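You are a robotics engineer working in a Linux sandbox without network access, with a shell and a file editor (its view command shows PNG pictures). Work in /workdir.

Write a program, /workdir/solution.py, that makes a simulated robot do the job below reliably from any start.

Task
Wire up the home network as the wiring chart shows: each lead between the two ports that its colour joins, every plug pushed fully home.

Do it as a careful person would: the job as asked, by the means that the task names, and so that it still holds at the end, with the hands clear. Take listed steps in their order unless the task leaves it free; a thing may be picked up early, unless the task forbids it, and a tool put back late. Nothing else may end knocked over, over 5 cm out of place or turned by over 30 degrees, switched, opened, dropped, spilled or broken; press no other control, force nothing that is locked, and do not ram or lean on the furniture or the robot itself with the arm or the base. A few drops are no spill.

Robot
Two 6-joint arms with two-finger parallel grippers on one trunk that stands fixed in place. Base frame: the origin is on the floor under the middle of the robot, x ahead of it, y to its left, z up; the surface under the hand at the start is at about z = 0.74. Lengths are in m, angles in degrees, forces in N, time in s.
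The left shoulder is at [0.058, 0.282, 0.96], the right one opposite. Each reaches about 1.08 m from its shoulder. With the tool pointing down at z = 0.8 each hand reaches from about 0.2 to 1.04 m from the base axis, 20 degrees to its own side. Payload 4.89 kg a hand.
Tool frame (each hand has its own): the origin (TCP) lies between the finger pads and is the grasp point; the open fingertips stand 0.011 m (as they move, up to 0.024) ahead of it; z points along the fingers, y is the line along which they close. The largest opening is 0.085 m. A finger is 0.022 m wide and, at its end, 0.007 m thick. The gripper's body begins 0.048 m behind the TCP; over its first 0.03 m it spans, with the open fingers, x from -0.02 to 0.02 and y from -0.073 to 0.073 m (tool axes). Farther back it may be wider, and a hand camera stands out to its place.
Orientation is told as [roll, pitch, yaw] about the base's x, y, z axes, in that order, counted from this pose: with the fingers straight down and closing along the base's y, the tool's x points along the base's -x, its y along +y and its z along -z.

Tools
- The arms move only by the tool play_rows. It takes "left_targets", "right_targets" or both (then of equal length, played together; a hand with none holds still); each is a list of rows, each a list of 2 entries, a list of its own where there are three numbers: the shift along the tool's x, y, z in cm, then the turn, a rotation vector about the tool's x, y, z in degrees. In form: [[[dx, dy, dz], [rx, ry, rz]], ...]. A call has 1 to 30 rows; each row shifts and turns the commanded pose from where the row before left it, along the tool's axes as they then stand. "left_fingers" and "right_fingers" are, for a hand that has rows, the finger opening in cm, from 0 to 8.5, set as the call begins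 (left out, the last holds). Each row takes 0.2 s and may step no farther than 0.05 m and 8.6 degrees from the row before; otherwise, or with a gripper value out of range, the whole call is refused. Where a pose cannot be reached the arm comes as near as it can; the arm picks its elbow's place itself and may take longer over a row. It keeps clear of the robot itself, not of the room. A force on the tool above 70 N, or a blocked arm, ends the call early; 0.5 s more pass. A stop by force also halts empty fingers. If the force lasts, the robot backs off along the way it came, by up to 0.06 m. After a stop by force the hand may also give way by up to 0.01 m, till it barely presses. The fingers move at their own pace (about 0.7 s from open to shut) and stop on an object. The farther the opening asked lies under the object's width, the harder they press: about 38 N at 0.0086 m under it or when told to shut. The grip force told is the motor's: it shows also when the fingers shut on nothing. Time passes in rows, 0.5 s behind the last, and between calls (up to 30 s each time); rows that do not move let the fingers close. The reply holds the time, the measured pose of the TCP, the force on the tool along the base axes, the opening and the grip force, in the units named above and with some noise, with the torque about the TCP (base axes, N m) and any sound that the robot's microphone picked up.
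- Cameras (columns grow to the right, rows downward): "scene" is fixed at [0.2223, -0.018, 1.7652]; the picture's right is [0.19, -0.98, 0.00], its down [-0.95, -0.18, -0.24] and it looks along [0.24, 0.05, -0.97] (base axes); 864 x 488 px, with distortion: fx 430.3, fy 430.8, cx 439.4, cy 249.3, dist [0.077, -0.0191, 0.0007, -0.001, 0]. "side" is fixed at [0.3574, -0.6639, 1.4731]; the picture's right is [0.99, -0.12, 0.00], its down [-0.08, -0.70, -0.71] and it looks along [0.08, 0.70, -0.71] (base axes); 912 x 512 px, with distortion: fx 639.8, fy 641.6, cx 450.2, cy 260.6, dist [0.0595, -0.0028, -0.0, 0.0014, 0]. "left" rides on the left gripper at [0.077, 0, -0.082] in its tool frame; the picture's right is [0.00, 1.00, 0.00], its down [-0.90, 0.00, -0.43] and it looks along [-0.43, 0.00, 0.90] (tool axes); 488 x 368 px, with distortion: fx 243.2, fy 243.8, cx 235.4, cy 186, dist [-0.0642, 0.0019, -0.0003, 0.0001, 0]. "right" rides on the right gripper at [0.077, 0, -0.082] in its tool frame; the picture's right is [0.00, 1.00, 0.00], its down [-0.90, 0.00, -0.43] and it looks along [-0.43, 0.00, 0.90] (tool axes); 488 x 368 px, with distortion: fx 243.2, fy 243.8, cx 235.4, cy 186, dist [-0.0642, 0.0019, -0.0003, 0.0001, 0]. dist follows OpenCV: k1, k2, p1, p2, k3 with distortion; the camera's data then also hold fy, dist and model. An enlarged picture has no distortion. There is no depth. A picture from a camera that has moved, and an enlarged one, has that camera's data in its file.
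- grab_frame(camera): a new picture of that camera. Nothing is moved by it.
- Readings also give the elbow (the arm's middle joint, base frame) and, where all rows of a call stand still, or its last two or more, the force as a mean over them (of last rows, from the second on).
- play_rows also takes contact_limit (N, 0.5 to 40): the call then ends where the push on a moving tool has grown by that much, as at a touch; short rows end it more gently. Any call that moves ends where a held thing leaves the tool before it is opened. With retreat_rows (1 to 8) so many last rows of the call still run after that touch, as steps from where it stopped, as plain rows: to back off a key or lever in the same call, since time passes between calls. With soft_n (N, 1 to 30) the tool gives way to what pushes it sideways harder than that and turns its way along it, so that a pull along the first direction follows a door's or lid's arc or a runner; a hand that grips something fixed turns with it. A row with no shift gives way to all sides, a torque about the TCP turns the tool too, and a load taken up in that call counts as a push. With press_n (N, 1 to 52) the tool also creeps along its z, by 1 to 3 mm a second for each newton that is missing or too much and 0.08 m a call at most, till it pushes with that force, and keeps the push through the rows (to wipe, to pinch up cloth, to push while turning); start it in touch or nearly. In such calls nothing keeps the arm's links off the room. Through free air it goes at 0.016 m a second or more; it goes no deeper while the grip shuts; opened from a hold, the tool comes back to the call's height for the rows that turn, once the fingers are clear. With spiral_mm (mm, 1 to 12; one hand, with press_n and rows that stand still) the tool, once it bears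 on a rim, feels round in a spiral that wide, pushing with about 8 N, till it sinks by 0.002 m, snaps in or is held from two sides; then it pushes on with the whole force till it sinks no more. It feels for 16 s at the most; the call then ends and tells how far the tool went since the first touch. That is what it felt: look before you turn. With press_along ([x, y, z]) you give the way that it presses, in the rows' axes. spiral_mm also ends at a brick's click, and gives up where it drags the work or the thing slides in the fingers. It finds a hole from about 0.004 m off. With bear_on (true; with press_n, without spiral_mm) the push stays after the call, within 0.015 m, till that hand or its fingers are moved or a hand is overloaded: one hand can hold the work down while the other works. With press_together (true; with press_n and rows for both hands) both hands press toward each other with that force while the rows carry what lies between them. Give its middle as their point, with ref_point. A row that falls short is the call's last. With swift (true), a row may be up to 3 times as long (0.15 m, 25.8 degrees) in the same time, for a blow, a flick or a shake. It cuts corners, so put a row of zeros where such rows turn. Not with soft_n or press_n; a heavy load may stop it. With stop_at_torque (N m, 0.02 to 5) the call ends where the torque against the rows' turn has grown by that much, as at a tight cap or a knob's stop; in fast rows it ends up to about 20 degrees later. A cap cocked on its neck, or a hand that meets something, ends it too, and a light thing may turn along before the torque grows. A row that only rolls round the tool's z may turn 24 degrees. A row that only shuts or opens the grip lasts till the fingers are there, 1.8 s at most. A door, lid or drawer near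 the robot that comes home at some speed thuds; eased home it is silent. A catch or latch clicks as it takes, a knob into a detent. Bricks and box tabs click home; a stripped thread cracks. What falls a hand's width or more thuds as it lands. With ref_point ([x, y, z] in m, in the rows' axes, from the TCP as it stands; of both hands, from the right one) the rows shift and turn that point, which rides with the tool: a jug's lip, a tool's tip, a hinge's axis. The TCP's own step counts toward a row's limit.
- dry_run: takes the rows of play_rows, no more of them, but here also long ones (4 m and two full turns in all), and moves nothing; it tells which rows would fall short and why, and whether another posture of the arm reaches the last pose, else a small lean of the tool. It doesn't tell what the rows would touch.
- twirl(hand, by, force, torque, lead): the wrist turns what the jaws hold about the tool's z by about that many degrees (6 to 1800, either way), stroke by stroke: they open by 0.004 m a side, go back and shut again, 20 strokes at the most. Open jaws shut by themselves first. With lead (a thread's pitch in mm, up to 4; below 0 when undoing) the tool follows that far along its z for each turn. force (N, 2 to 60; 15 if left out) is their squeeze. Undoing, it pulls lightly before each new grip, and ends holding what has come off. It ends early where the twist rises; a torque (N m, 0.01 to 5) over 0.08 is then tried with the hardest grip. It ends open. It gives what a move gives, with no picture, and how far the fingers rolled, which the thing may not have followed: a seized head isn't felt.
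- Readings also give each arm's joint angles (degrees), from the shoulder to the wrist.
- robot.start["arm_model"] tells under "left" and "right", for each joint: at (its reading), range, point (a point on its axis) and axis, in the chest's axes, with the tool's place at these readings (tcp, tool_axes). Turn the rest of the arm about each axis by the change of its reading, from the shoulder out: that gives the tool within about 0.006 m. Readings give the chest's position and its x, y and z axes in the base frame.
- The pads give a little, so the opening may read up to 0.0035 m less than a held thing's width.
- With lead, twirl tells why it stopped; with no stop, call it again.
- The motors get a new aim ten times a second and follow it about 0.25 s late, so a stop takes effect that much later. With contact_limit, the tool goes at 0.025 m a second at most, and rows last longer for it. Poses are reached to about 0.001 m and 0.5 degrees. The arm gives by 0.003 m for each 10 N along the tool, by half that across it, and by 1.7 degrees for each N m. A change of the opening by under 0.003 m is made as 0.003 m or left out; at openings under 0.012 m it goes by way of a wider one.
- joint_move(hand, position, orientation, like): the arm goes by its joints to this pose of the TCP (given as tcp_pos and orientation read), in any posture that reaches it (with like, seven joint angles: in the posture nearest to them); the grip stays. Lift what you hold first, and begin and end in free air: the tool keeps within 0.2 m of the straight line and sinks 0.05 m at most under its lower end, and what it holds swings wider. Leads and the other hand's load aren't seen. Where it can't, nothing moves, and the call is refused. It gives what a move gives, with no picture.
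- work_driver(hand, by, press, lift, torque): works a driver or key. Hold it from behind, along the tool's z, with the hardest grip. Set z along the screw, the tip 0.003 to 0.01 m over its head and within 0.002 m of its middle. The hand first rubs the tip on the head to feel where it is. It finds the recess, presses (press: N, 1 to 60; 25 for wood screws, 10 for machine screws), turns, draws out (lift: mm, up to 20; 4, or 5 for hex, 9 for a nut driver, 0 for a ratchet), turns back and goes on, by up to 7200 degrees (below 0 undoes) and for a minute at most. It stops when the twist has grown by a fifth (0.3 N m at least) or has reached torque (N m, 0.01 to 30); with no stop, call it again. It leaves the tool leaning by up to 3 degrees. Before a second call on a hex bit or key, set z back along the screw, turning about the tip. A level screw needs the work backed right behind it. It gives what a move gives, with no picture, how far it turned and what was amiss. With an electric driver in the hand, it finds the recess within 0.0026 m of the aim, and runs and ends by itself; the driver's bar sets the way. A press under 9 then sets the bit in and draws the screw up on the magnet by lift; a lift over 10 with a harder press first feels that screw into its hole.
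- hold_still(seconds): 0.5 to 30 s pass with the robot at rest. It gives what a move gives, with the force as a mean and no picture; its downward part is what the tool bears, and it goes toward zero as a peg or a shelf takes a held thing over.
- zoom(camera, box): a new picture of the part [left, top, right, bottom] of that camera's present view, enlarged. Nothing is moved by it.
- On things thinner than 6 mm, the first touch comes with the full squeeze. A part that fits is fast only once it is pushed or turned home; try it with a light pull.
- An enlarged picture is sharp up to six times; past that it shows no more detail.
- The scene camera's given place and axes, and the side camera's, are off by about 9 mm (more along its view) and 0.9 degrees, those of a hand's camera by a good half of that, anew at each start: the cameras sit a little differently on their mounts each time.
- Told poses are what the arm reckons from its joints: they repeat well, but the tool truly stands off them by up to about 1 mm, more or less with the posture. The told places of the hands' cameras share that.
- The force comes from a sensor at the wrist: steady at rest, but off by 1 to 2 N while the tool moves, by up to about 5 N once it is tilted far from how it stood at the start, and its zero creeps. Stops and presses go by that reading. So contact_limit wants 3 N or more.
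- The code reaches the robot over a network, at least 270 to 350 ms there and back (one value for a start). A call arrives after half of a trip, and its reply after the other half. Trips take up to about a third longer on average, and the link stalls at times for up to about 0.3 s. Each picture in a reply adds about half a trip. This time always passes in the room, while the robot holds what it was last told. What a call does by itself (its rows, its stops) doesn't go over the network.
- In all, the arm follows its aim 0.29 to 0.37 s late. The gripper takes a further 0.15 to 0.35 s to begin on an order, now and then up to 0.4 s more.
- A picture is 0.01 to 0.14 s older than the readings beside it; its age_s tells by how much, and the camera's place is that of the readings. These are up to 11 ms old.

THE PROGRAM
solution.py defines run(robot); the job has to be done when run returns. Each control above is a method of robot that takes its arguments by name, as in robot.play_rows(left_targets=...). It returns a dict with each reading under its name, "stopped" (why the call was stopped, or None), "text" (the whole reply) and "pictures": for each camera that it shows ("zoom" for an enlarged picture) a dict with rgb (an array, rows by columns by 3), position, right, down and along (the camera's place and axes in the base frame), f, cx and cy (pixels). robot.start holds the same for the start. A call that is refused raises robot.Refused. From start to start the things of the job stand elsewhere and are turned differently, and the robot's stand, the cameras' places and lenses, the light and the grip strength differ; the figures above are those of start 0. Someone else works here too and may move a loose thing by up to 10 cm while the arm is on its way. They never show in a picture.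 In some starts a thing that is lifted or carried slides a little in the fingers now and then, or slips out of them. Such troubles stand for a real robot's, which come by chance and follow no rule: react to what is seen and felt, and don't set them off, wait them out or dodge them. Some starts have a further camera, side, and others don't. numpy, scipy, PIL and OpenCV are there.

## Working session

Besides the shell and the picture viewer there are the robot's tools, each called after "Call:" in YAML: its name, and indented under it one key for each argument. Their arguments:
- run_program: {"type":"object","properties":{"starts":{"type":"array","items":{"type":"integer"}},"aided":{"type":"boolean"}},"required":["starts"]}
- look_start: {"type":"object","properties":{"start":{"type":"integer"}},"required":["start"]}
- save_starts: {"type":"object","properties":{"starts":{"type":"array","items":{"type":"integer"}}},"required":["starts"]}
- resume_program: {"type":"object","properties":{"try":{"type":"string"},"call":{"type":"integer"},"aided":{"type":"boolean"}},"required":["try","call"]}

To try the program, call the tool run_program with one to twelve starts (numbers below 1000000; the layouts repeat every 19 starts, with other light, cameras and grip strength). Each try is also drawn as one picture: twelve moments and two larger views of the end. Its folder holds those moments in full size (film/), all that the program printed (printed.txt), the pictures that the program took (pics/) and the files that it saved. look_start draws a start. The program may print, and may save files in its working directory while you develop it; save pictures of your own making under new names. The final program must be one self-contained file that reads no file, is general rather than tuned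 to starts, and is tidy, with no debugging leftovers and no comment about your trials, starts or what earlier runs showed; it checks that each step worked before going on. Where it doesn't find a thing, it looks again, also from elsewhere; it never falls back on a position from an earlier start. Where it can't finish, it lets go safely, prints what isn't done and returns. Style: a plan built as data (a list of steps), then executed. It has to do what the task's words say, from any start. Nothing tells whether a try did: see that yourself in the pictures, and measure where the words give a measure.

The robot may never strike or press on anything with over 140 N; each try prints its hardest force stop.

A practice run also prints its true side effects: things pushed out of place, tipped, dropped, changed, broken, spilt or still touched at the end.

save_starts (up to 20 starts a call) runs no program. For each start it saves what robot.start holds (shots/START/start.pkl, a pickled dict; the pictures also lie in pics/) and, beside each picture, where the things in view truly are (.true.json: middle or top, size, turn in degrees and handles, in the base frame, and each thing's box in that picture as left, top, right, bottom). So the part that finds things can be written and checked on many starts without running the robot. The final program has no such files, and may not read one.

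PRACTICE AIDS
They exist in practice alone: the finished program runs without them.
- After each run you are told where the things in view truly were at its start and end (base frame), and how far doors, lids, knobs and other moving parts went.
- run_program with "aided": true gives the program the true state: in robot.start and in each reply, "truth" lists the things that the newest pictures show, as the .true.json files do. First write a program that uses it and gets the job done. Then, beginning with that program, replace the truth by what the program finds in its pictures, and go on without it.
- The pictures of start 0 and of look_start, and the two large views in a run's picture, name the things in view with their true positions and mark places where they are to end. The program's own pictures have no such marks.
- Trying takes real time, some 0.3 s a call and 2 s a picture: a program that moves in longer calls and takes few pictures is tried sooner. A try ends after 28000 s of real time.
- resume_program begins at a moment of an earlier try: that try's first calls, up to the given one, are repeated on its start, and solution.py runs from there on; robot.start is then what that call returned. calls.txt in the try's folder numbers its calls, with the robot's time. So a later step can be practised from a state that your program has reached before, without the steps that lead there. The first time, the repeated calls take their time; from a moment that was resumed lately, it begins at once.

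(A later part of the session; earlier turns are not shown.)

```bash
cd /workdir && ls && wc -l src/*.py && cat dev/build.sh && ls runs 2>/dev/null | tail -5
```

```text
__pycache__
dev
pics
runs
shots
solution.py
src
src_011
src_012
src_014
src_016
src_017
start0
view
   61 src/10_head.py
  197 src/20_robot.py
  149 src/30_rack.py
  255 src/40_plugs.py
  440 src/50_hand.py
  385 src/60_job.py
 1487 total
#!/bin/bash
cd /workdir; cat src/*.py "$@" > solution.py; python -m py_compile solution.py && echo built $(wc -l < solution.py)
021_start48
021_start50
021_start56
021_start70
021_start74
```

```bash
cd /workdir && cat src/10_head.py src/20_robot.py
```

```text
"""Wire up the home network: five leads, ten plugs, as the wiring chart shows.

The hands find the row of devices, calibrate their cameras on its ports, and then work
through a plan of one step per port: find the plug, pick it up, push it home, check it.
Lengths are in m, angles in degrees and forces in N.
"""
import math
from contextlib import suppress
from dataclasses import dataclass, field, replace
from itertools import combinations, permutations

import cv2
import numpy as np
from scipy.ndimage import map_coordinates
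from scipy.optimize import least_squares
from scipy.spatial.transform import Rotation

# ---------------------------------------------------------------- the job and its parts

CHART = {
    "black": ("battery 12 V", "modem POWER"),
    "red": ("battery 9 V", "router POWER"),
    "white": ("battery USB", "drive POWER"),
    "blue": ("modem LAN", "router WAN"),
    "yellow": ("router LAN 1", "drive LAN"),
}

# Each device: its left and right end along the row, its height and depth, its grey value.
DEVICES = {
    "modem": (0.2985, 0.191, 0.071, 0.076, 0.9),
    "battery": (0.169, 0.021, 0.077, 0.086, 0.12),
    "router": (0.0035, -0.184, 0.071, 0.086, 0.9),
    "drive": (-0.2015, -0.3005, 0.080, 0.076, 0.35),
}

# Each port: its place along the row and the kind of plug that it takes.
PORTS = {
    "modem POWER": (0.2674, "barrel"),
    "modem LAN": (0.2234, "lan"),
    "battery 12 V": (0.1403, "barrel"),
    "battery 9 V": (0.0953, "barrel"),
    "battery USB": (0.0501, "usb"),
    "router POWER": (-0.0246, "barrel"),
    "router WAN": (-0.0679, "lan"),
    "router LAN 1": (-0.1118, "lan"),
    "router LAN 2": (-0.1548, "lan"),
    "drive POWER": (-0.2296, "barrel"),
    "drive LAN": (-0.2718, "lan"),
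}
PORT_HEIGHT = 0.046
PORT_MARKS = {"barrel": (0.0073, 0.0073), "lan": (0.0137, 0.0100), "usb": (0.0143, 0.0068)}
TABLE_Z = 0.74

# Each kind of plug: the length, width and height of its body and of its metal tip.
BODY_LENGTH = 0.0265
BODIES = {"barrel": (BODY_LENGTH, 0.012, 0.012), "lan": (BODY_LENGTH, 0.015, 0.013), "usb": (BODY_LENGTH, 0.017, 0.010)}
TIPS = {"barrel": (0.010, 0.0055, 0.0055), "lan": (0.012, 0.0117, 0.008), "usb": (0.009, 0.012, 0.0045)}
ROUNDING = 0.003
BOOT_RADII = (0.0039, 0.0026)
BOOT_LENGTH = 0.010
LEAD_LENGTH = 0.47

# ---------------------------------------------------------------- arms and cameras

TOOL_DOWN = np.diag([-1.0, 1.0, -1.0])
CAMERA_AT = np.array([0.077, 0.0, -0.082])
CAMERA_TILT = 25.5
CAMERA_AXES = Rotation.from_euler("y", -CAMERA_TILT, degrees=True).as_matrix() @ np.array(
    [[0.0, -1.0, 0.0], [1.0, 0.0, 0.0], [0.0, 0.0, 1.0]])
UP = np.array([0.0, 0.0, 1.0])
STILL = [[0.0, 0.0, 0.0], [0.0, 0.0, 0.0]]


class Setback(Exception):
    """An action did not work; the step may be tried again."""


def turned(angles):
    """The rotation matrix of [roll, pitch, yaw]."""
    return Rotation.from_euler("xyz", angles, degrees=True).as_matrix()


def heading(yaw):
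    angle = np.radians(yaw)
    return np.stack([np.cos(angle), np.sin(angle), np.zeros_like(angle)], axis=-1)


def bearing(vector):
    return math.degrees(math.atan2(vector[1], vector[0]))


def wrapped(angle):
    return (angle + 180.0) % 360.0 - 180.0


@dataclass
class Shot:
    """A picture without distortion, and the camera that took it."""
    rgb: np.ndarray
    origin: np.ndarray
    axes: np.ndarray
    focal: float
    centre: np.ndarray

    def remounted(self, mount):
        """The same picture with the camera shifted and turned on its mount."""
        return replace(self, origin=self.origin + self.axes @ mount[:3],
                       axes=self.axes @ Rotation.from_rotvec(mount[3:]).as_matrix())

    def project(self, points):
        local = (points - self.origin) @ self.axes
        return self.centre + self.focal * local[..., :2] / np.maximum(local[..., 2:], 1e-3)

    def holds(self, pixels, margin=1.0):
        size = np.array(self.rgb.shape[1::-1])
        return np.all((pixels > margin) & (pixels < size - 1 - margin), axis=-1)

    def sample(self, grid):
        """The colours at a grid of points, and which of them are in view."""
        pixels = self.project(grid).astype(np.float32)
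        return cv2.remap(self.rgb, pixels, None, cv2.INTER_LINEAR, borderMode=cv2.BORDER_REPLICATE), self.holds(pixels)


class Hand:
    """One arm: its readings, the pose that it was last told, and its camera."""

    def __init__(self, robot, side):
        self.robot, self.side = robot, side
        self.sign = 1.0 if side == "left" else -1.0
        self.base = np.array(robot.start["arm_model"][side]["point"][0][:2])
        self.shoulder_z = robot.start["chest position"][2]
        self.lens = robot.start["pictures"][side]
        self.mount, self.rack, self.white = np.zeros(6), None, np.ones(3)
        self.angles = np.zeros(3)
        self.read(robot.start)
        self.rest()

    def read(self, reply):
        self.pos = np.array(reply[self.side + "_tcp_pos"])
        self.angles = self.angles + wrapped(np.array(reply[self.side + "_orientation"]) - self.angles)
        self.force = np.array(reply[self.side + "_ft_force"])
        self.width = reply[self.side + "_gripper_width"]
        self.squeeze = reply[self.side + "_finger_force"]
        self.heard = str(reply.get("heard", ""))
        self.stopped = reply["stopped"]

    def rest(self):
        """Take the measured pose as the commanded one, as the robot does after a stop."""
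        self.aim, self.aim_angles = self.pos.copy(), self.angles.copy()

    def reckon(self):
        """Take the measured place as the commanded one, since long moves leave the two a little apart."""
        self.aim = self.pos.copy()

    @property
    def axes(self):
        return turned(self.angles) @ TOOL_DOWN

    def play(self, rows, fingers=None, **options):
        options[self.side + "_targets"] = rows
        if fingers is not None:
            options[self.side + "_fingers"] = 100.0 * fingers
        try:
            reply = self.robot.play_rows(**options)
        except self.robot.Refused as refusal:
            self.rest()
            raise Setback(f"a move was refused: {refusal}") from refusal
        self.angles = self.aim_angles.copy()
        self.read(reply)
        if self.stopped or "out of reach" in reply["text"]:
            self.stopped = self.stopped or "out of reach"
            self.rest()
        return not self.stopped

    def go(self, pos, angles=None, fingers=None, step=0.04, settle=0, **options):
        """Move in a straight line; tell whether the move ran to its end."""
        start = np.r_[self.aim, self.aim_angles]
        change = np.r_[pos, self.aim_angles if angles is None else angles] - start
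        count = max(1, math.ceil(max(np.linalg.norm(change[:3]) / step, np.abs(change[3:]).sum() / 8.0) - 1e-6))
        poses = start + np.outer(np.minimum(np.arange(count + settle + 1) / count, 1.0), change)
        frames = turned(poses[:, 3:]) @ TOOL_DOWN
        rows = [[(100.0 * frames[i].T @ (poses[i + 1, :3] - poses[i, :3])).tolist(),
                 Rotation.from_matrix(frames[i].T @ frames[i + 1]).as_rotvec(degrees=True).tolist()]
                for i in range(count + settle)]
        chunk = min(30, math.ceil(150.0 * count / max(abs(change[5]), 1.0)))
        for first in range(0, len(rows), chunk):
            last = min(first + chunk, len(rows))
            self.aim, self.aim_angles = poses[last, :3], poses[last, 3:]
            if not self.play(rows[first:last], fingers, **options):
                return False
        return True

    def travel(self, pos, angles, **options):
        """Move like go, but round the space that is too near to the shoulder."""
        middle, turn = (self.aim + pos) / 2, (self.aim_angles + angles) / 2
        outward = np.r_[middle[:2] - self.base, 0.0]
        if np.linalg.norm(outward) < 0.4 and self.slack(middle, turn) < 0.015:
            if not self.go(middle + 0.06 * outward / np.linalg.norm(outward), turn, **options):
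                return False
        return self.go(pos, angles, **options)

    def shift(self, by, **options):
        return self.go(self.aim + by, **options)

    def trim(self, pos, angles, lead):
        """Step on by lead towards a pose, taking out what the measured pose is off to the sides."""
        miss = pos - self.pos
        along = lead / np.linalg.norm(lead)
        lean = np.asarray(angles) - self.angles
        self.go(self.aim + miss - 0.3 * (miss - (miss @ along) * along), self.aim_angles + 0.5 * lean * (np.abs(lean) > 0.3), step=0.002)

    def grip(self, opening):
        self.play([STILL] * 4, opening)
        return self.width

    def arm_heading(self, wrist):
        offset = np.asarray(wrist)[:2] - self.base
        aside = math.asin(min(1.0, 0.134 / np.linalg.norm(offset)))
        return bearing(offset) + self.sign * math.degrees(aside)

    def slack(self, pos, angles):
        """How far the wrist is from its range's ends and the other shoulder; below 0 a pose is out of reach."""
        along = -turned(angles)[:, 2]
        wrist = pos - 0.242 * along
        facing = self.arm_heading(wrist)
        link = np.cross(along, heading(facing + 90.0))
        joint = wrist - 0.1 * link / np.linalg.norm(link)
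        span = math.hypot((joint[:2] - self.base) @ heading(facing)[:2], joint[2] - self.shoulder_z)
        apart = np.linalg.norm(wrist[:2] - self.base * [1.0, -1.0])
        return min(span - 0.17, 0.79 - span, 0.01 * (168.0 - abs(angles[2] - facing)), 0.25 * (apart - 0.21))

    def yaw_for(self, pos, yaw):
        """The tool's yaw that is nearest to this one within the wrist's range."""
        facing = self.arm_heading(pos)
        return facing + float(np.clip(wrapped(yaw - facing), -165.0, 165.0))

    def look(self, target, zoom):
        """An enlarged picture around a point."""
        lens = self.lens
        local = (self.axes @ CAMERA_AXES).T @ (target - self.pos - self.axes @ CAMERA_AT) - self.mount[:3]
        slope = local[:2] / local[2]
        middle = np.array([lens["cx"], lens["cy"]]) + lens["f"] * slope * (1.0 + lens["dist"][0] * min(slope @ slope, 1.5))
        size = np.array(lens["rgb"].shape[1::-1], float)
        half = size / (2.0 * zoom)
        middle = np.clip(middle, half, size - half)
        box = [int(round(value)) for value in (*(middle - half), *(middle + half))]
        picture = self.robot.zoom(camera=self.side, box=box)["pictures"]["zoom"]
        axes = Rotation.from_matrix(np.array([picture["right"], picture["down"], picture["along"]]).T).as_matrix()
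        shot = Shot(picture["rgb"].astype(np.float32), np.array(picture["position"]), axes,
                    picture["f"], np.array([picture["cx"], picture["cy"]]))
        return shot.remounted(self.mount)


def view_pose(target, distance, tilt, yaw, pitch=None):
    """The tool pose from which the camera sees a point, tilted from the vertical by so much."""
    angles = np.array([0.0, CAMERA_TILT - tilt if pitch is None else pitch, yaw])
    sight = math.sin(math.radians(tilt)) * heading(yaw) - math.cos(math.radians(tilt)) * UP
    return target - distance * sight - turned(angles) @ TOOL_DOWN @ CAMERA_AT, angles
```

```bash
cd /workdir && cat src/30_rack.py src/40_plugs.py
```

```text
# ---------------------------------------------------------------- the row of devices


@dataclass
class Rack:
    """The row of devices. Its frame: x into their fronts, y along them, z up from the table."""
    origin: np.ndarray
    yaw: float
    offsets: dict = field(default_factory=dict)

    def world(self, points):
        return self.origin + np.asarray(points) @ turned([0.0, 0.0, self.yaw]).T

    def local(self, points):
        return (np.asarray(points) - self.origin) @ turned([0.0, 0.0, self.yaw])

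    def port(self, name):
        return self.world([0.0, PORTS[name][0] + self.offsets.get(name, 0.0), PORT_HEIGHT])


def plane_grid(corner, down, across, shape):
    """The points of a picture of that shape laid on a plane."""
    rows, columns = np.indices(shape)
    return corner + rows[..., None] * down + columns[..., None] * across


def mosaic(shots, grid):
    """Lay pictures on a grid of points; each point takes the one that has it nearest its middle."""
    image, best = np.zeros(grid.shape, np.float32), np.full(grid.shape[:2], np.inf)
    for shot in shots:
        colours, seen = shot.sample(grid)
        size = np.array(shot.rgb.shape[1::-1])
        cost = np.where(seen, np.abs(shot.project(grid) / size - 0.5).max(axis=-1), np.inf)
        image[cost < best] = colours[cost < best]
        best = np.minimum(best, cost)
    return image, np.isfinite(best)


def find_rack(shots):
    """Find the light and dark tops of the four devices in pictures from above."""
    cell, top = 0.003, TABLE_Z + 0.074
    along = 0.32 - cell * np.arange(214)
    depth = 0.095 - cell * np.arange(37)
    pattern = np.full((len(depth), len(along)), 0.4, np.float32)
    for left, right, _, deep, grey in DEVICES.values():
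        pattern[np.ix_((depth > 0) & (depth < deep), (along < left) & (along > right))] = grey
    best = (0.0, None)
    for yaw in np.arange(-24.0, 24.1, 1.0):
        frame = Rack(np.array([0.65, 0.0, top]), yaw)
        grid = frame.world(plane_grid(np.array([0.35, 0.65, 0.0]), np.array([-cell, 0, 0]), np.array([0, -cell, 0]), (230, 434)))
        image, seen = mosaic(shots, grid)
        grey = image.min(axis=-1)
        grey[~seen] = np.median(grey[seen])
        _, score, _, (column, row) = cv2.minMaxLoc(cv2.matchTemplate(grey, pattern, cv2.TM_CCOEFF_NORMED))
        if score > best[0]:
            origin = grid[row, column] - depth[0] * heading(yaw) - along[0] * heading(yaw + 90.0)
            best = (score, Rack(np.array([origin[0], origin[1], TABLE_Z]), yaw))
    return best[1] if best[0] > 0.55 else None


def port_pattern(name, cell):
    """How a port looks from the front: a dark hole with a grey rim on its device's face."""
    kind = PORTS[name][1]
    wide, high = PORT_MARKS[kind]
    half = np.ceil((np.array([high, wide]) / 2 + 0.0022) / cell).astype(int)
    z, y = (np.indices(2 * half + 1) - half[:, None, None]) * cell
    out = np.hypot(y, z) - wide / 2 if kind == "barrel" else np.maximum(np.abs(y) - wide / 2, np.abs(z) - high / 2)
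    face = DEVICES[name.split()[0]][4]
    pattern = np.interp(out, [-0.0005, -0.0002, 0.0002, 0.0005], [0.11, 0.5, 0.5, face])
    return cv2.GaussianBlur(pattern.astype(np.float32), (0, 0), 0.0003 / cell)


def peak(scores):
    """The best score of a map, and its place between the cells as (row, column) from the middle."""
    row, column = np.unravel_index(np.argmax(scores), scores.shape)
    if not (0 < row < scores.shape[0] - 1 and 0 < column < scores.shape[1] - 1):
        return 0.0, np.zeros(2)
    place = []
    for index, (a, b, c) in ((row, scores[row - 1:row + 2, column]), (column, scores[row, column - 1:column + 2])):
        place.append(index + 0.5 * (a - c) / min(a - 2 * b + c, -1e-9))
    return scores[row, column], np.array(place) - (np.array(scores.shape) - 1) / 2


def port_scores(shot, rack, name, middle, reach, cell):
    """How well the port's pattern fits around a point of the face; None if that is out of view."""
    pattern = port_pattern(name, cell)
    shape = np.array(pattern.shape) + 2 * round(reach / cell)
    down, across = -cell * UP, -cell * heading(rack.yaw + 90.0)
    grid = plane_grid(middle - (shape[0] - 1) / 2 * down - (shape[1] - 1) / 2 * across, down, across, shape)
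    colours, seen = shot.sample(grid)
    if seen.mean() < 0.9:
        return None
    return cv2.matchTemplate(colours.min(axis=-1), pattern, cv2.TM_CCOEFF_NORMED)


def locate_port(shot, rack, name, middle, reach=0.003):
    """The point of the face at which the picture shows the port, or None."""
    cell = 0.00025
    scores = port_scores(shot, rack, name, middle, reach, cell)
    score, (row, column) = (0.0, (0, 0)) if scores is None else peak(scores)
    return middle - cell * (row * UP + column * heading(rack.yaw + 90.0)) if score > 0.6 else None


def sight_ports(shot, rack, reach):
    """The pixel of each port that a picture shows: first all ports together, then each alone."""
    cell = 0.0005
    maps = [port_scores(shot, rack, name, rack.port(name), reach, cell) for name in PORTS]
    maps = [cv2.dilate(scores, np.ones((3, 5))) + scores for scores in maps if scores is not None]
    if len(maps) < 2:
        return {}
    _, (row, column) = peak(sum(maps))
    shift = -cell * (row * UP + column * heading(rack.yaw + 90.0))
    places = {name: locate_port(shot, rack, name, rack.port(name) + shift) for name in PORTS}
    return {name: shot.project(place) for name, place in places.items() if place is not None}


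def calibrate(shots, rack):
    """Solve for the camera's mount and the ports' places from pictures at several angles.

    Gives the mount, the rack and the number of sightings that agree, within 0.5 mm, on them.
    """
    names = list(PORTS)

    def unpack(values):
        return values[:6], Rack(values[6:9], math.degrees(values[9]), dict(zip(names, values[10:])))

    def misses(values, sightings):
        mount, frame = unpack(values)
        result = []
        for shot, pixels in zip(shots, sightings):
            if pixels:
                shot = shot.remounted(mount)
                points = np.array([frame.port(name) for name in pixels])
                scale = np.linalg.norm(points - shot.origin, axis=1, keepdims=True) / shot.focal
                result.append((shot.project(points) - np.array(list(pixels.values()))) * scale)
        return np.concatenate(result) if result else np.zeros((0, 2))

    def cost(values, sightings, tolerance):
        expected = np.r_[values[:6], values[8] - TABLE_Z]
        return np.r_[misses(values, sightings).ravel(), 0.07 * tolerance * expected, 0.3 * tolerance * values[10:]] * 1000.0

    values = np.r_[np.zeros(6), rack.origin, math.radians(rack.yaw), np.zeros(len(names))]
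    for reach, tolerance in ((0.024, 3.0), (0.018, 2.0), (0.012, 1.0), (0.005, 0.4), (0.003, 0.3)):
        mount, frame = unpack(values)
        sightings = [sight_ports(shot.remounted(mount), frame, reach) for shot in shots]
        for loss in ("soft_l1", "cauchy"):
            values = least_squares(cost, values, args=(sightings, tolerance), loss=loss, f_scale=tolerance, x_scale=0.001, max_nfev=40).x
    return (*unpack(values), int((np.linalg.norm(misses(values, sightings), axis=1) < 0.0005).sum()))

# ---------------------------------------------------------------- plugs in pictures


@dataclass
class Plug:
    """A plug: pos is the middle of its body's front end, and its x axis points to its tip."""
    colour: str
    kind: str
    pos: np.ndarray
    angles: np.ndarray
    score: float = 0.0
    strands: np.ndarray = None

    def world(self, points):
        return self.pos + np.asarray(points) @ turned(self.angles).T

    @property
    def middle(self):
        return self.world([-BODY_LENGTH / 2, 0.0, 0.0])

    @property
    def on_side(self):
        return abs(self.angles[0]) > 45.0

    @property
    def section(self):
        """Its width and height as it lies."""
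        _, wide, high = BODIES[self.kind]
        return (high, wide) if self.on_side else (wide, high)


def kinds_of(colour):
    return sorted({PORTS[name][1] for name in CHART[colour]})


def ramp(values, low, high):
    return np.clip((values - low) / (high - low), 0.0, 1.0).astype(np.float32)


def tints(rgb, white):
    """Log brightness and how red, yellow and blue each pixel is, against a neutral colour."""
    red, green, blue = np.moveaxis(np.log((rgb + 3.0 * white) / white), -1, 0)
    warm, sunny = red - green, green - blue
    return (red + green + blue) / 3, {"red": warm - 0.6 * np.abs(sunny),
                                      "yellow": sunny - 2.0 * np.abs(warm - 0.18),
                                      "blue": -1.5 * sunny - 0.5 * np.abs(warm + 0.28)}


def likeness(rgb, white, cell):
    """For each lead's colour, how like it each pixel of a view from above is, from 0 to 1."""
    light, hues = tints(cv2.GaussianBlur(rgb, (0, 0), 0.6), white)
    size = np.maximum(np.round(np.array(light.shape[::-1]) * cell / 0.002).astype(int), 2)
    coarse = np.clip(cv2.resize(light, tuple(size), interpolation=cv2.INTER_AREA) * 45.0, 0, 255).astype(np.uint8)
    lift = light - cv2.resize(cv2.medianBlur(coarse, 39), light.shape[::-1]) / 45.0
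    maps = {"red": ramp(hues["red"], 0.2, 0.5), "yellow": ramp(hues["yellow"], 0.3, 0.7), "blue": ramp(hues["blue"], 0.2, 0.45)}
    _, steady_hues = tints(cv2.GaussianBlur(rgb, (0, 0), 0.9) + 9.0 * white, white)
    plain = 1.0 - ramp(np.maximum.reduce(list(steady_hues.values())), 0.13, 0.3)
    return {**maps, "black": plain * ramp(-lift, 0.2, 0.45), "white": plain * ramp(lift, 0.08, 0.28)}


def table_top(rgb, seen, skipped, white, cell):
    """Where a view from above shows the table: all but wide patches that are coloured, dark, rough or unseen."""
    red, green, blue = np.moveaxis(np.log((cv2.GaussianBlur(rgb, (0, 0), 0.001 / cell) + 3.0 * white) / white), -1, 0)
    ripple = cv2.GaussianBlur(np.abs(green - cv2.GaussianBlur(green, (0, 0), 0.002 / cell)), (0, 0), 0.003 / cell)
    other = ((np.hypot(red - green, green - blue) > 0.12) | (green < np.median(green) - 0.6)
             | (ripple > max(0.012, 1.8 * np.percentile(ripple[seen], 30))))
    small, large = (np.ones((2 * round(size / cell / 2) + 1,) * 2, np.uint8) for size in (0.008, 0.075))
    other = cv2.morphologyEx(((other & ~skipped) | ~seen).astype(np.uint8), cv2.MORPH_CLOSE, small)
    return seen & (cv2.morphologyEx(other, cv2.MORPH_OPEN, large) == 0)


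def stencil(kind, wide, yaw, cell):
    """Weights that add up to 1 over a lone plug of that width, with its middle at the centre."""
    half = round(0.044 / cell)
    x, y = (half - np.indices((2 * half + 1,) * 2)) * cell
    cosine, sine, _ = heading(yaw)
    along, aside = x * cosine + y * sine, np.abs(y * cosine - x * sine)
    end = BODY_LENGTH / 2

    def band(back, front, inner, outer):
        edges = np.minimum.reduce([along - back, front - along, aside - inner, outer - aside])
        weights = ramp(edges, -cell / 2, cell / 2)
        return weights / weights.sum()

    return (0.45 * band(-end + 0.001, end - 0.001, -1.0, wide / 2 - 0.001)
            + 0.25 * band(-end + 0.002, end - 0.002, wide / 2 - 0.003, wide / 2 - 0.0007)
            + 0.17 * band(-end - BOOT_LENGTH, -end, -1.0, 0.0025)
            + 0.13 * band(-end - 0.022, -end - BOOT_LENGTH, -1.0, 0.0016)
            - 0.3 * band(-end, end, wide / 2 + 0.0015, wide / 2 + 0.0045)
            - 0.2 * band(-end - 0.010, -end - 0.002, 0.0048, wide / 2 + 0.002)
            - 0.12 * band(end + 0.002, end + 0.009, -1.0, wide / 2 + 0.001)
            - 0.6 * band(end + 0.014, end + 0.024, -1.0, 0.016))


def match_plugs(colour, like, grid, yaw, allowed, turns=36):
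    """The plugs of a colour in a view from above whose top points along yaw, the best first."""
    cell = float(np.linalg.norm(grid[0, 0] - grid[0, 1]))
    poses = [(kind, turn) for kind in kinds_of(colour) for turn in np.arange(turns) * 360.0 / turns]
    scores, which = np.zeros(like.shape, np.float32), np.zeros(like.shape, int)
    for index, (kind, turn) in enumerate(poses):
        fits = cv2.filter2D(like, -1, stencil(kind, BODIES[kind][1], turn, cell), borderType=cv2.BORDER_CONSTANT)
        which[fits > scores] = index
        scores = np.maximum(scores, fits)
    scores[~allowed] = 0.0
    plugs = []
    while len(plugs) < 5 and scores.max() > 0.4:
        _, score, _, (column, row) = cv2.minMaxLoc(scores)
        kind, turn = poses[which[row, column]]
        front = grid[row, column] + BODY_LENGTH / 2 * heading(yaw + turn)
        plugs.append(Plug(colour, kind, front, np.array([0.0, 0.0, wrapped(yaw + turn)]), score))
        cv2.circle(scores, (column, row), round(0.013 / cell), 0.0, -1)
    return plugs


def solids(kind):
    """Points on the surface of a plug's body, boot and tip, which are each convex."""
    corners = np.array([[x, y, z] for x in (-1, 1) for y in (-1, 1) for z in (-1, 1)], float)
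    octant = np.array([[i, j, 6 - i - j] for i in range(7) for j in range(7 - i)], float)
    octant /= np.linalg.norm(octant, axis=1, keepdims=True)
    half = np.array(BODIES[kind]) / 2
    body = (corners[:, None] * (half - ROUNDING + ROUNDING * octant)).reshape(-1, 3) - [half[0], 0, 0]
    around = np.linspace(0.0, 2 * math.pi, 24, endpoint=False)
    ring = np.c_[np.zeros(24), np.cos(around), np.sin(around)]
    boot = np.r_[BOOT_RADII[0] * ring - [2 * half[0], 0, 0], BOOT_RADII[1] * ring - [2 * half[0] + BOOT_LENGTH, 0, 0]]
    length, wide, high = TIPS[kind]
    rim = ring * wide / 2 if kind == "barrel" else corners[4:] * [0, wide / 2, high / 2]
    return body, boot, np.r_[rim, rim + [length, 0, 0]]


def outline(plug, shot):
    """Points of the plug's coloured outline in a picture (in its own frame), with their outward normals."""
    parts = solids(plug.kind)
    pixels = [shot.project(plug.world(part)).astype(np.float32) for part in parts]
    orders = [cv2.convexHull(flat, returnPoints=False)[:, 0] for flat in pixels]
    eye = (shot.origin - plug.pos) @ turned(plug.angles)
    points, normals = [], []
    for part, hidden_by in ((0, (1, 2) if eye[0] > 0.0 else (1,)), (1, (0,))):
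        loop = np.r_[orders[part], orders[part][0]]
        flat = pixels[part][loop]
        run = np.r_[0.0, np.cumsum(np.linalg.norm(np.diff(flat, axis=0), axis=1))]
        spots = np.arange(0.0, run[-1], 0.0008 * shot.focal / np.linalg.norm(eye))
        side = np.searchsorted(run, spots, side="right") - 1
        share = ((spots - run[side]) / (run[side + 1] - run[side]))[:, None]
        local = parts[part][loop[side]] * (1 - share) + parts[part][loop[side + 1]] * share
        along = (flat[side + 1] - flat[side]) / (run[side + 1] - run[side])[:, None]
        where = shot.project(plug.world(local))
        keep = shot.holds(where, 6.0)
        for other in hidden_by:
            hull = pixels[other][orders[other]]
            keep &= np.array([cv2.pointPolygonTest(hull, (float(u), float(v)), True) < -2.0 for u, v in where])
        if part == 1:
            keep &= local[:, 0] > -BODY_LENGTH - BOOT_LENGTH + 1e-5
        points.append(local[keep])
        normals.append(np.c_[along[:, 1], -along[:, 0]][keep])
    return np.concatenate(points), np.concatenate(normals)


def contrast(shot, colour, white):
    """A picture in which a plug of that colour is higher than what lies round it."""
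    light, hues = tints(cv2.GaussianBlur(shot.rgb, (0, 0), 0.8), white)
    if colour in hues:
        return np.clip(hues[colour], 0.05, 0.8).astype(np.float32)
    return (light if colour == "white" else -light).astype(np.float32)


def edges(plug, shot, image, reach):
    """Where the picture has the edge for each point of the outline, and how strong it is."""
    points, normals = outline(plug, shot)
    pixel = np.linalg.norm(plug.middle - shot.origin) / shot.focal
    start = shot.project(plug.world(points))
    span = max(3, round(reach / pixel))
    offsets = np.arange(-span - 2, span + 3)
    lines = (start[:, None] + offsets[:, None] * normals[:, None]).astype(np.float32)
    if not len(lines):
        return points, normals, start, np.zeros(0), pixel
    profile = cv2.remap(image, lines, None, cv2.INTER_LINEAR, borderMode=cv2.BORDER_REPLICATE)
    drop = profile[:, :-4] + profile[:, 1:-3] - profile[:, 3:-1] - profile[:, 4:]
    drop = cv2.blur(drop, (1, 3))
    best = np.clip(np.argmax(drop * (1.0 - 0.5 * (offsets[2:-2] / span) ** 2), axis=1), 1, 2 * span - 1)
    a, b, c = (drop[np.arange(len(best)), best + step] for step in (-1, 0, 1))
    found = best - span + np.clip(0.5 * (a - c) / np.minimum(a - 2 * b + c, -1e-6), -0.5, 0.5)
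    return points, normals, start + found[:, None] * normals, ramp(b, 0.05, 0.3), pixel


def posed(plug, moves):
    """The front end and angles of a plug shifted (ahead, aside, up) and turned about its middle."""
    angles = plug.angles + moves[..., 3:]
    middle = plug.middle + moves[..., :3] @ turned([0.0, 0.0, plug.angles[2]]).T
    return middle + BODY_LENGTH / 2 * turned(angles)[..., 0], angles


def edge_maps(image, normals):
    """For eight directions, how sharply the picture falls along each; and the nearest one for each normal."""
    slopes = np.stack([cv2.Sobel(image, cv2.CV_32F, 1, 0), cv2.Sobel(image, cv2.CV_32F, 0, 1)], axis=-1) / 8.0
    size = np.linalg.norm(slopes, axis=-1) + 1e-6
    falls = [-slopes @ heading(45.0 * k)[:2] for k in range(8)]
    which = np.round(np.arctan2(normals[:, 1], normals[:, 0]) / (math.pi / 4)).astype(int) % 8
    return [ramp(fall, 0.015, 0.07) * ramp(fall / size, 0.6, 0.85) for fall in falls], which


def search_poses(plug, shots, images, leeway):
    """Try thousands of poses round a plug's, closing in on that whose outline best lies on edges."""
    random = np.random.default_rng(0)
    outlines = [[part[::2] for part in outline(plug, shot)] for shot in shots]
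    maps = [edge_maps(image, normals) for image, (_, normals) in zip(images, outlines)]
    trials = np.r_[np.zeros((1, 6)), random.uniform(-2.2, 2.2, (20000, 6))]
    for blur, kept in ((0.0012, 400), (0.0009, 200), (0.0006, 100), (0.0004, 30), (0.0002, 1)):
        pos, angles = posed(plug, trials * leeway)
        frames, merits = turned(angles).transpose(0, 2, 1), []
        for shot, (points, _), (falls, which) in zip(shots, outlines, maps):
            spread = blur * shot.focal / np.linalg.norm(plug.middle - shot.origin)
            disc = cv2.getStructuringElement(cv2.MORPH_ELLIPSE, (2 * int(0.8 * spread) + 1,) * 2)
            pixels = shot.project(pos[:, None] + points @ frames).astype(np.float32)
            for k in np.unique(which):
                near = cv2.GaussianBlur(cv2.dilate(falls[k], disc), (0, 0), 0.6 * spread)
                merits.append(cv2.remap(near, pixels[:, which == k], None, cv2.INTER_LINEAR))
        merit = np.concatenate(merits, axis=1).mean(axis=1) - 0.003 * (trials ** 2).sum(axis=1)
        best = trials[np.argsort(-merit)[:kept]]
        scatter = np.minimum(0.8 * blur * np.array([1.0, 1.0, 1.0, 5000.0, 4000.0, 3000.0]) / leeway, 0.7)
        trials = np.r_[best, np.repeat(best, 6000 // kept, axis=0) + scatter * random.normal(size=(6000, 6))]
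    return best[0]


def fit_plug(plug, shots, white, leeway):
    """Move a plug's outline onto its edges in the pictures.

    leeway tells how far it may be off ahead, aside and up, and in roll, pitch and yaw.
    The score of the result is the part of the outline that lies on an edge.
    """
    if min(len(outline(plug, shot)[0]) for shot in shots) < 20:
        return replace(plug, score=0.0)
    images, leeway = [contrast(shot, plug.colour, white) for shot in shots], np.asarray(leeway, float)

    def moved(values):
        pos, angles = posed(plug, values * leeway)
        return replace(plug, pos=pos, angles=angles)

    def misses(values, found):
        trial = moved(values)
        return np.concatenate([((shot.project(trial.world(points)) - targets) * normals).sum(axis=1) * pixel
                               for shot, (points, normals, targets, _, pixel) in zip(shots, found)])

    values = search_poses(plug, shots, images, leeway)
    for reach in (0.0015, 0.001, 0.0007, 0.0005):
        found = [edges(moved(values), shot, image, reach) for shot, image in zip(shots, images)]
        strength = np.concatenate([item[3] for item in found])
        if len(strength) < 20:
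            return replace(plug, score=0.0)
        for _ in range(4):
            miss = misses(values, found)
            slopes = np.array([misses(values + 1e-3 * unit, found) - miss for unit in np.eye(6)]).T / 1e-3
            weights = strength / (1.0 + (miss / (0.3 * reach)) ** 2) ** 2 / (0.0004 + 0.5 * reach) ** 2
            values -= np.linalg.solve(slopes.T @ (slopes * weights[:, None]) + np.eye(6), slopes.T @ (weights * miss) + values)
    return replace(moved(values), score=float(np.mean(strength * (np.abs(misses(values, found)) < 0.0003))))
```

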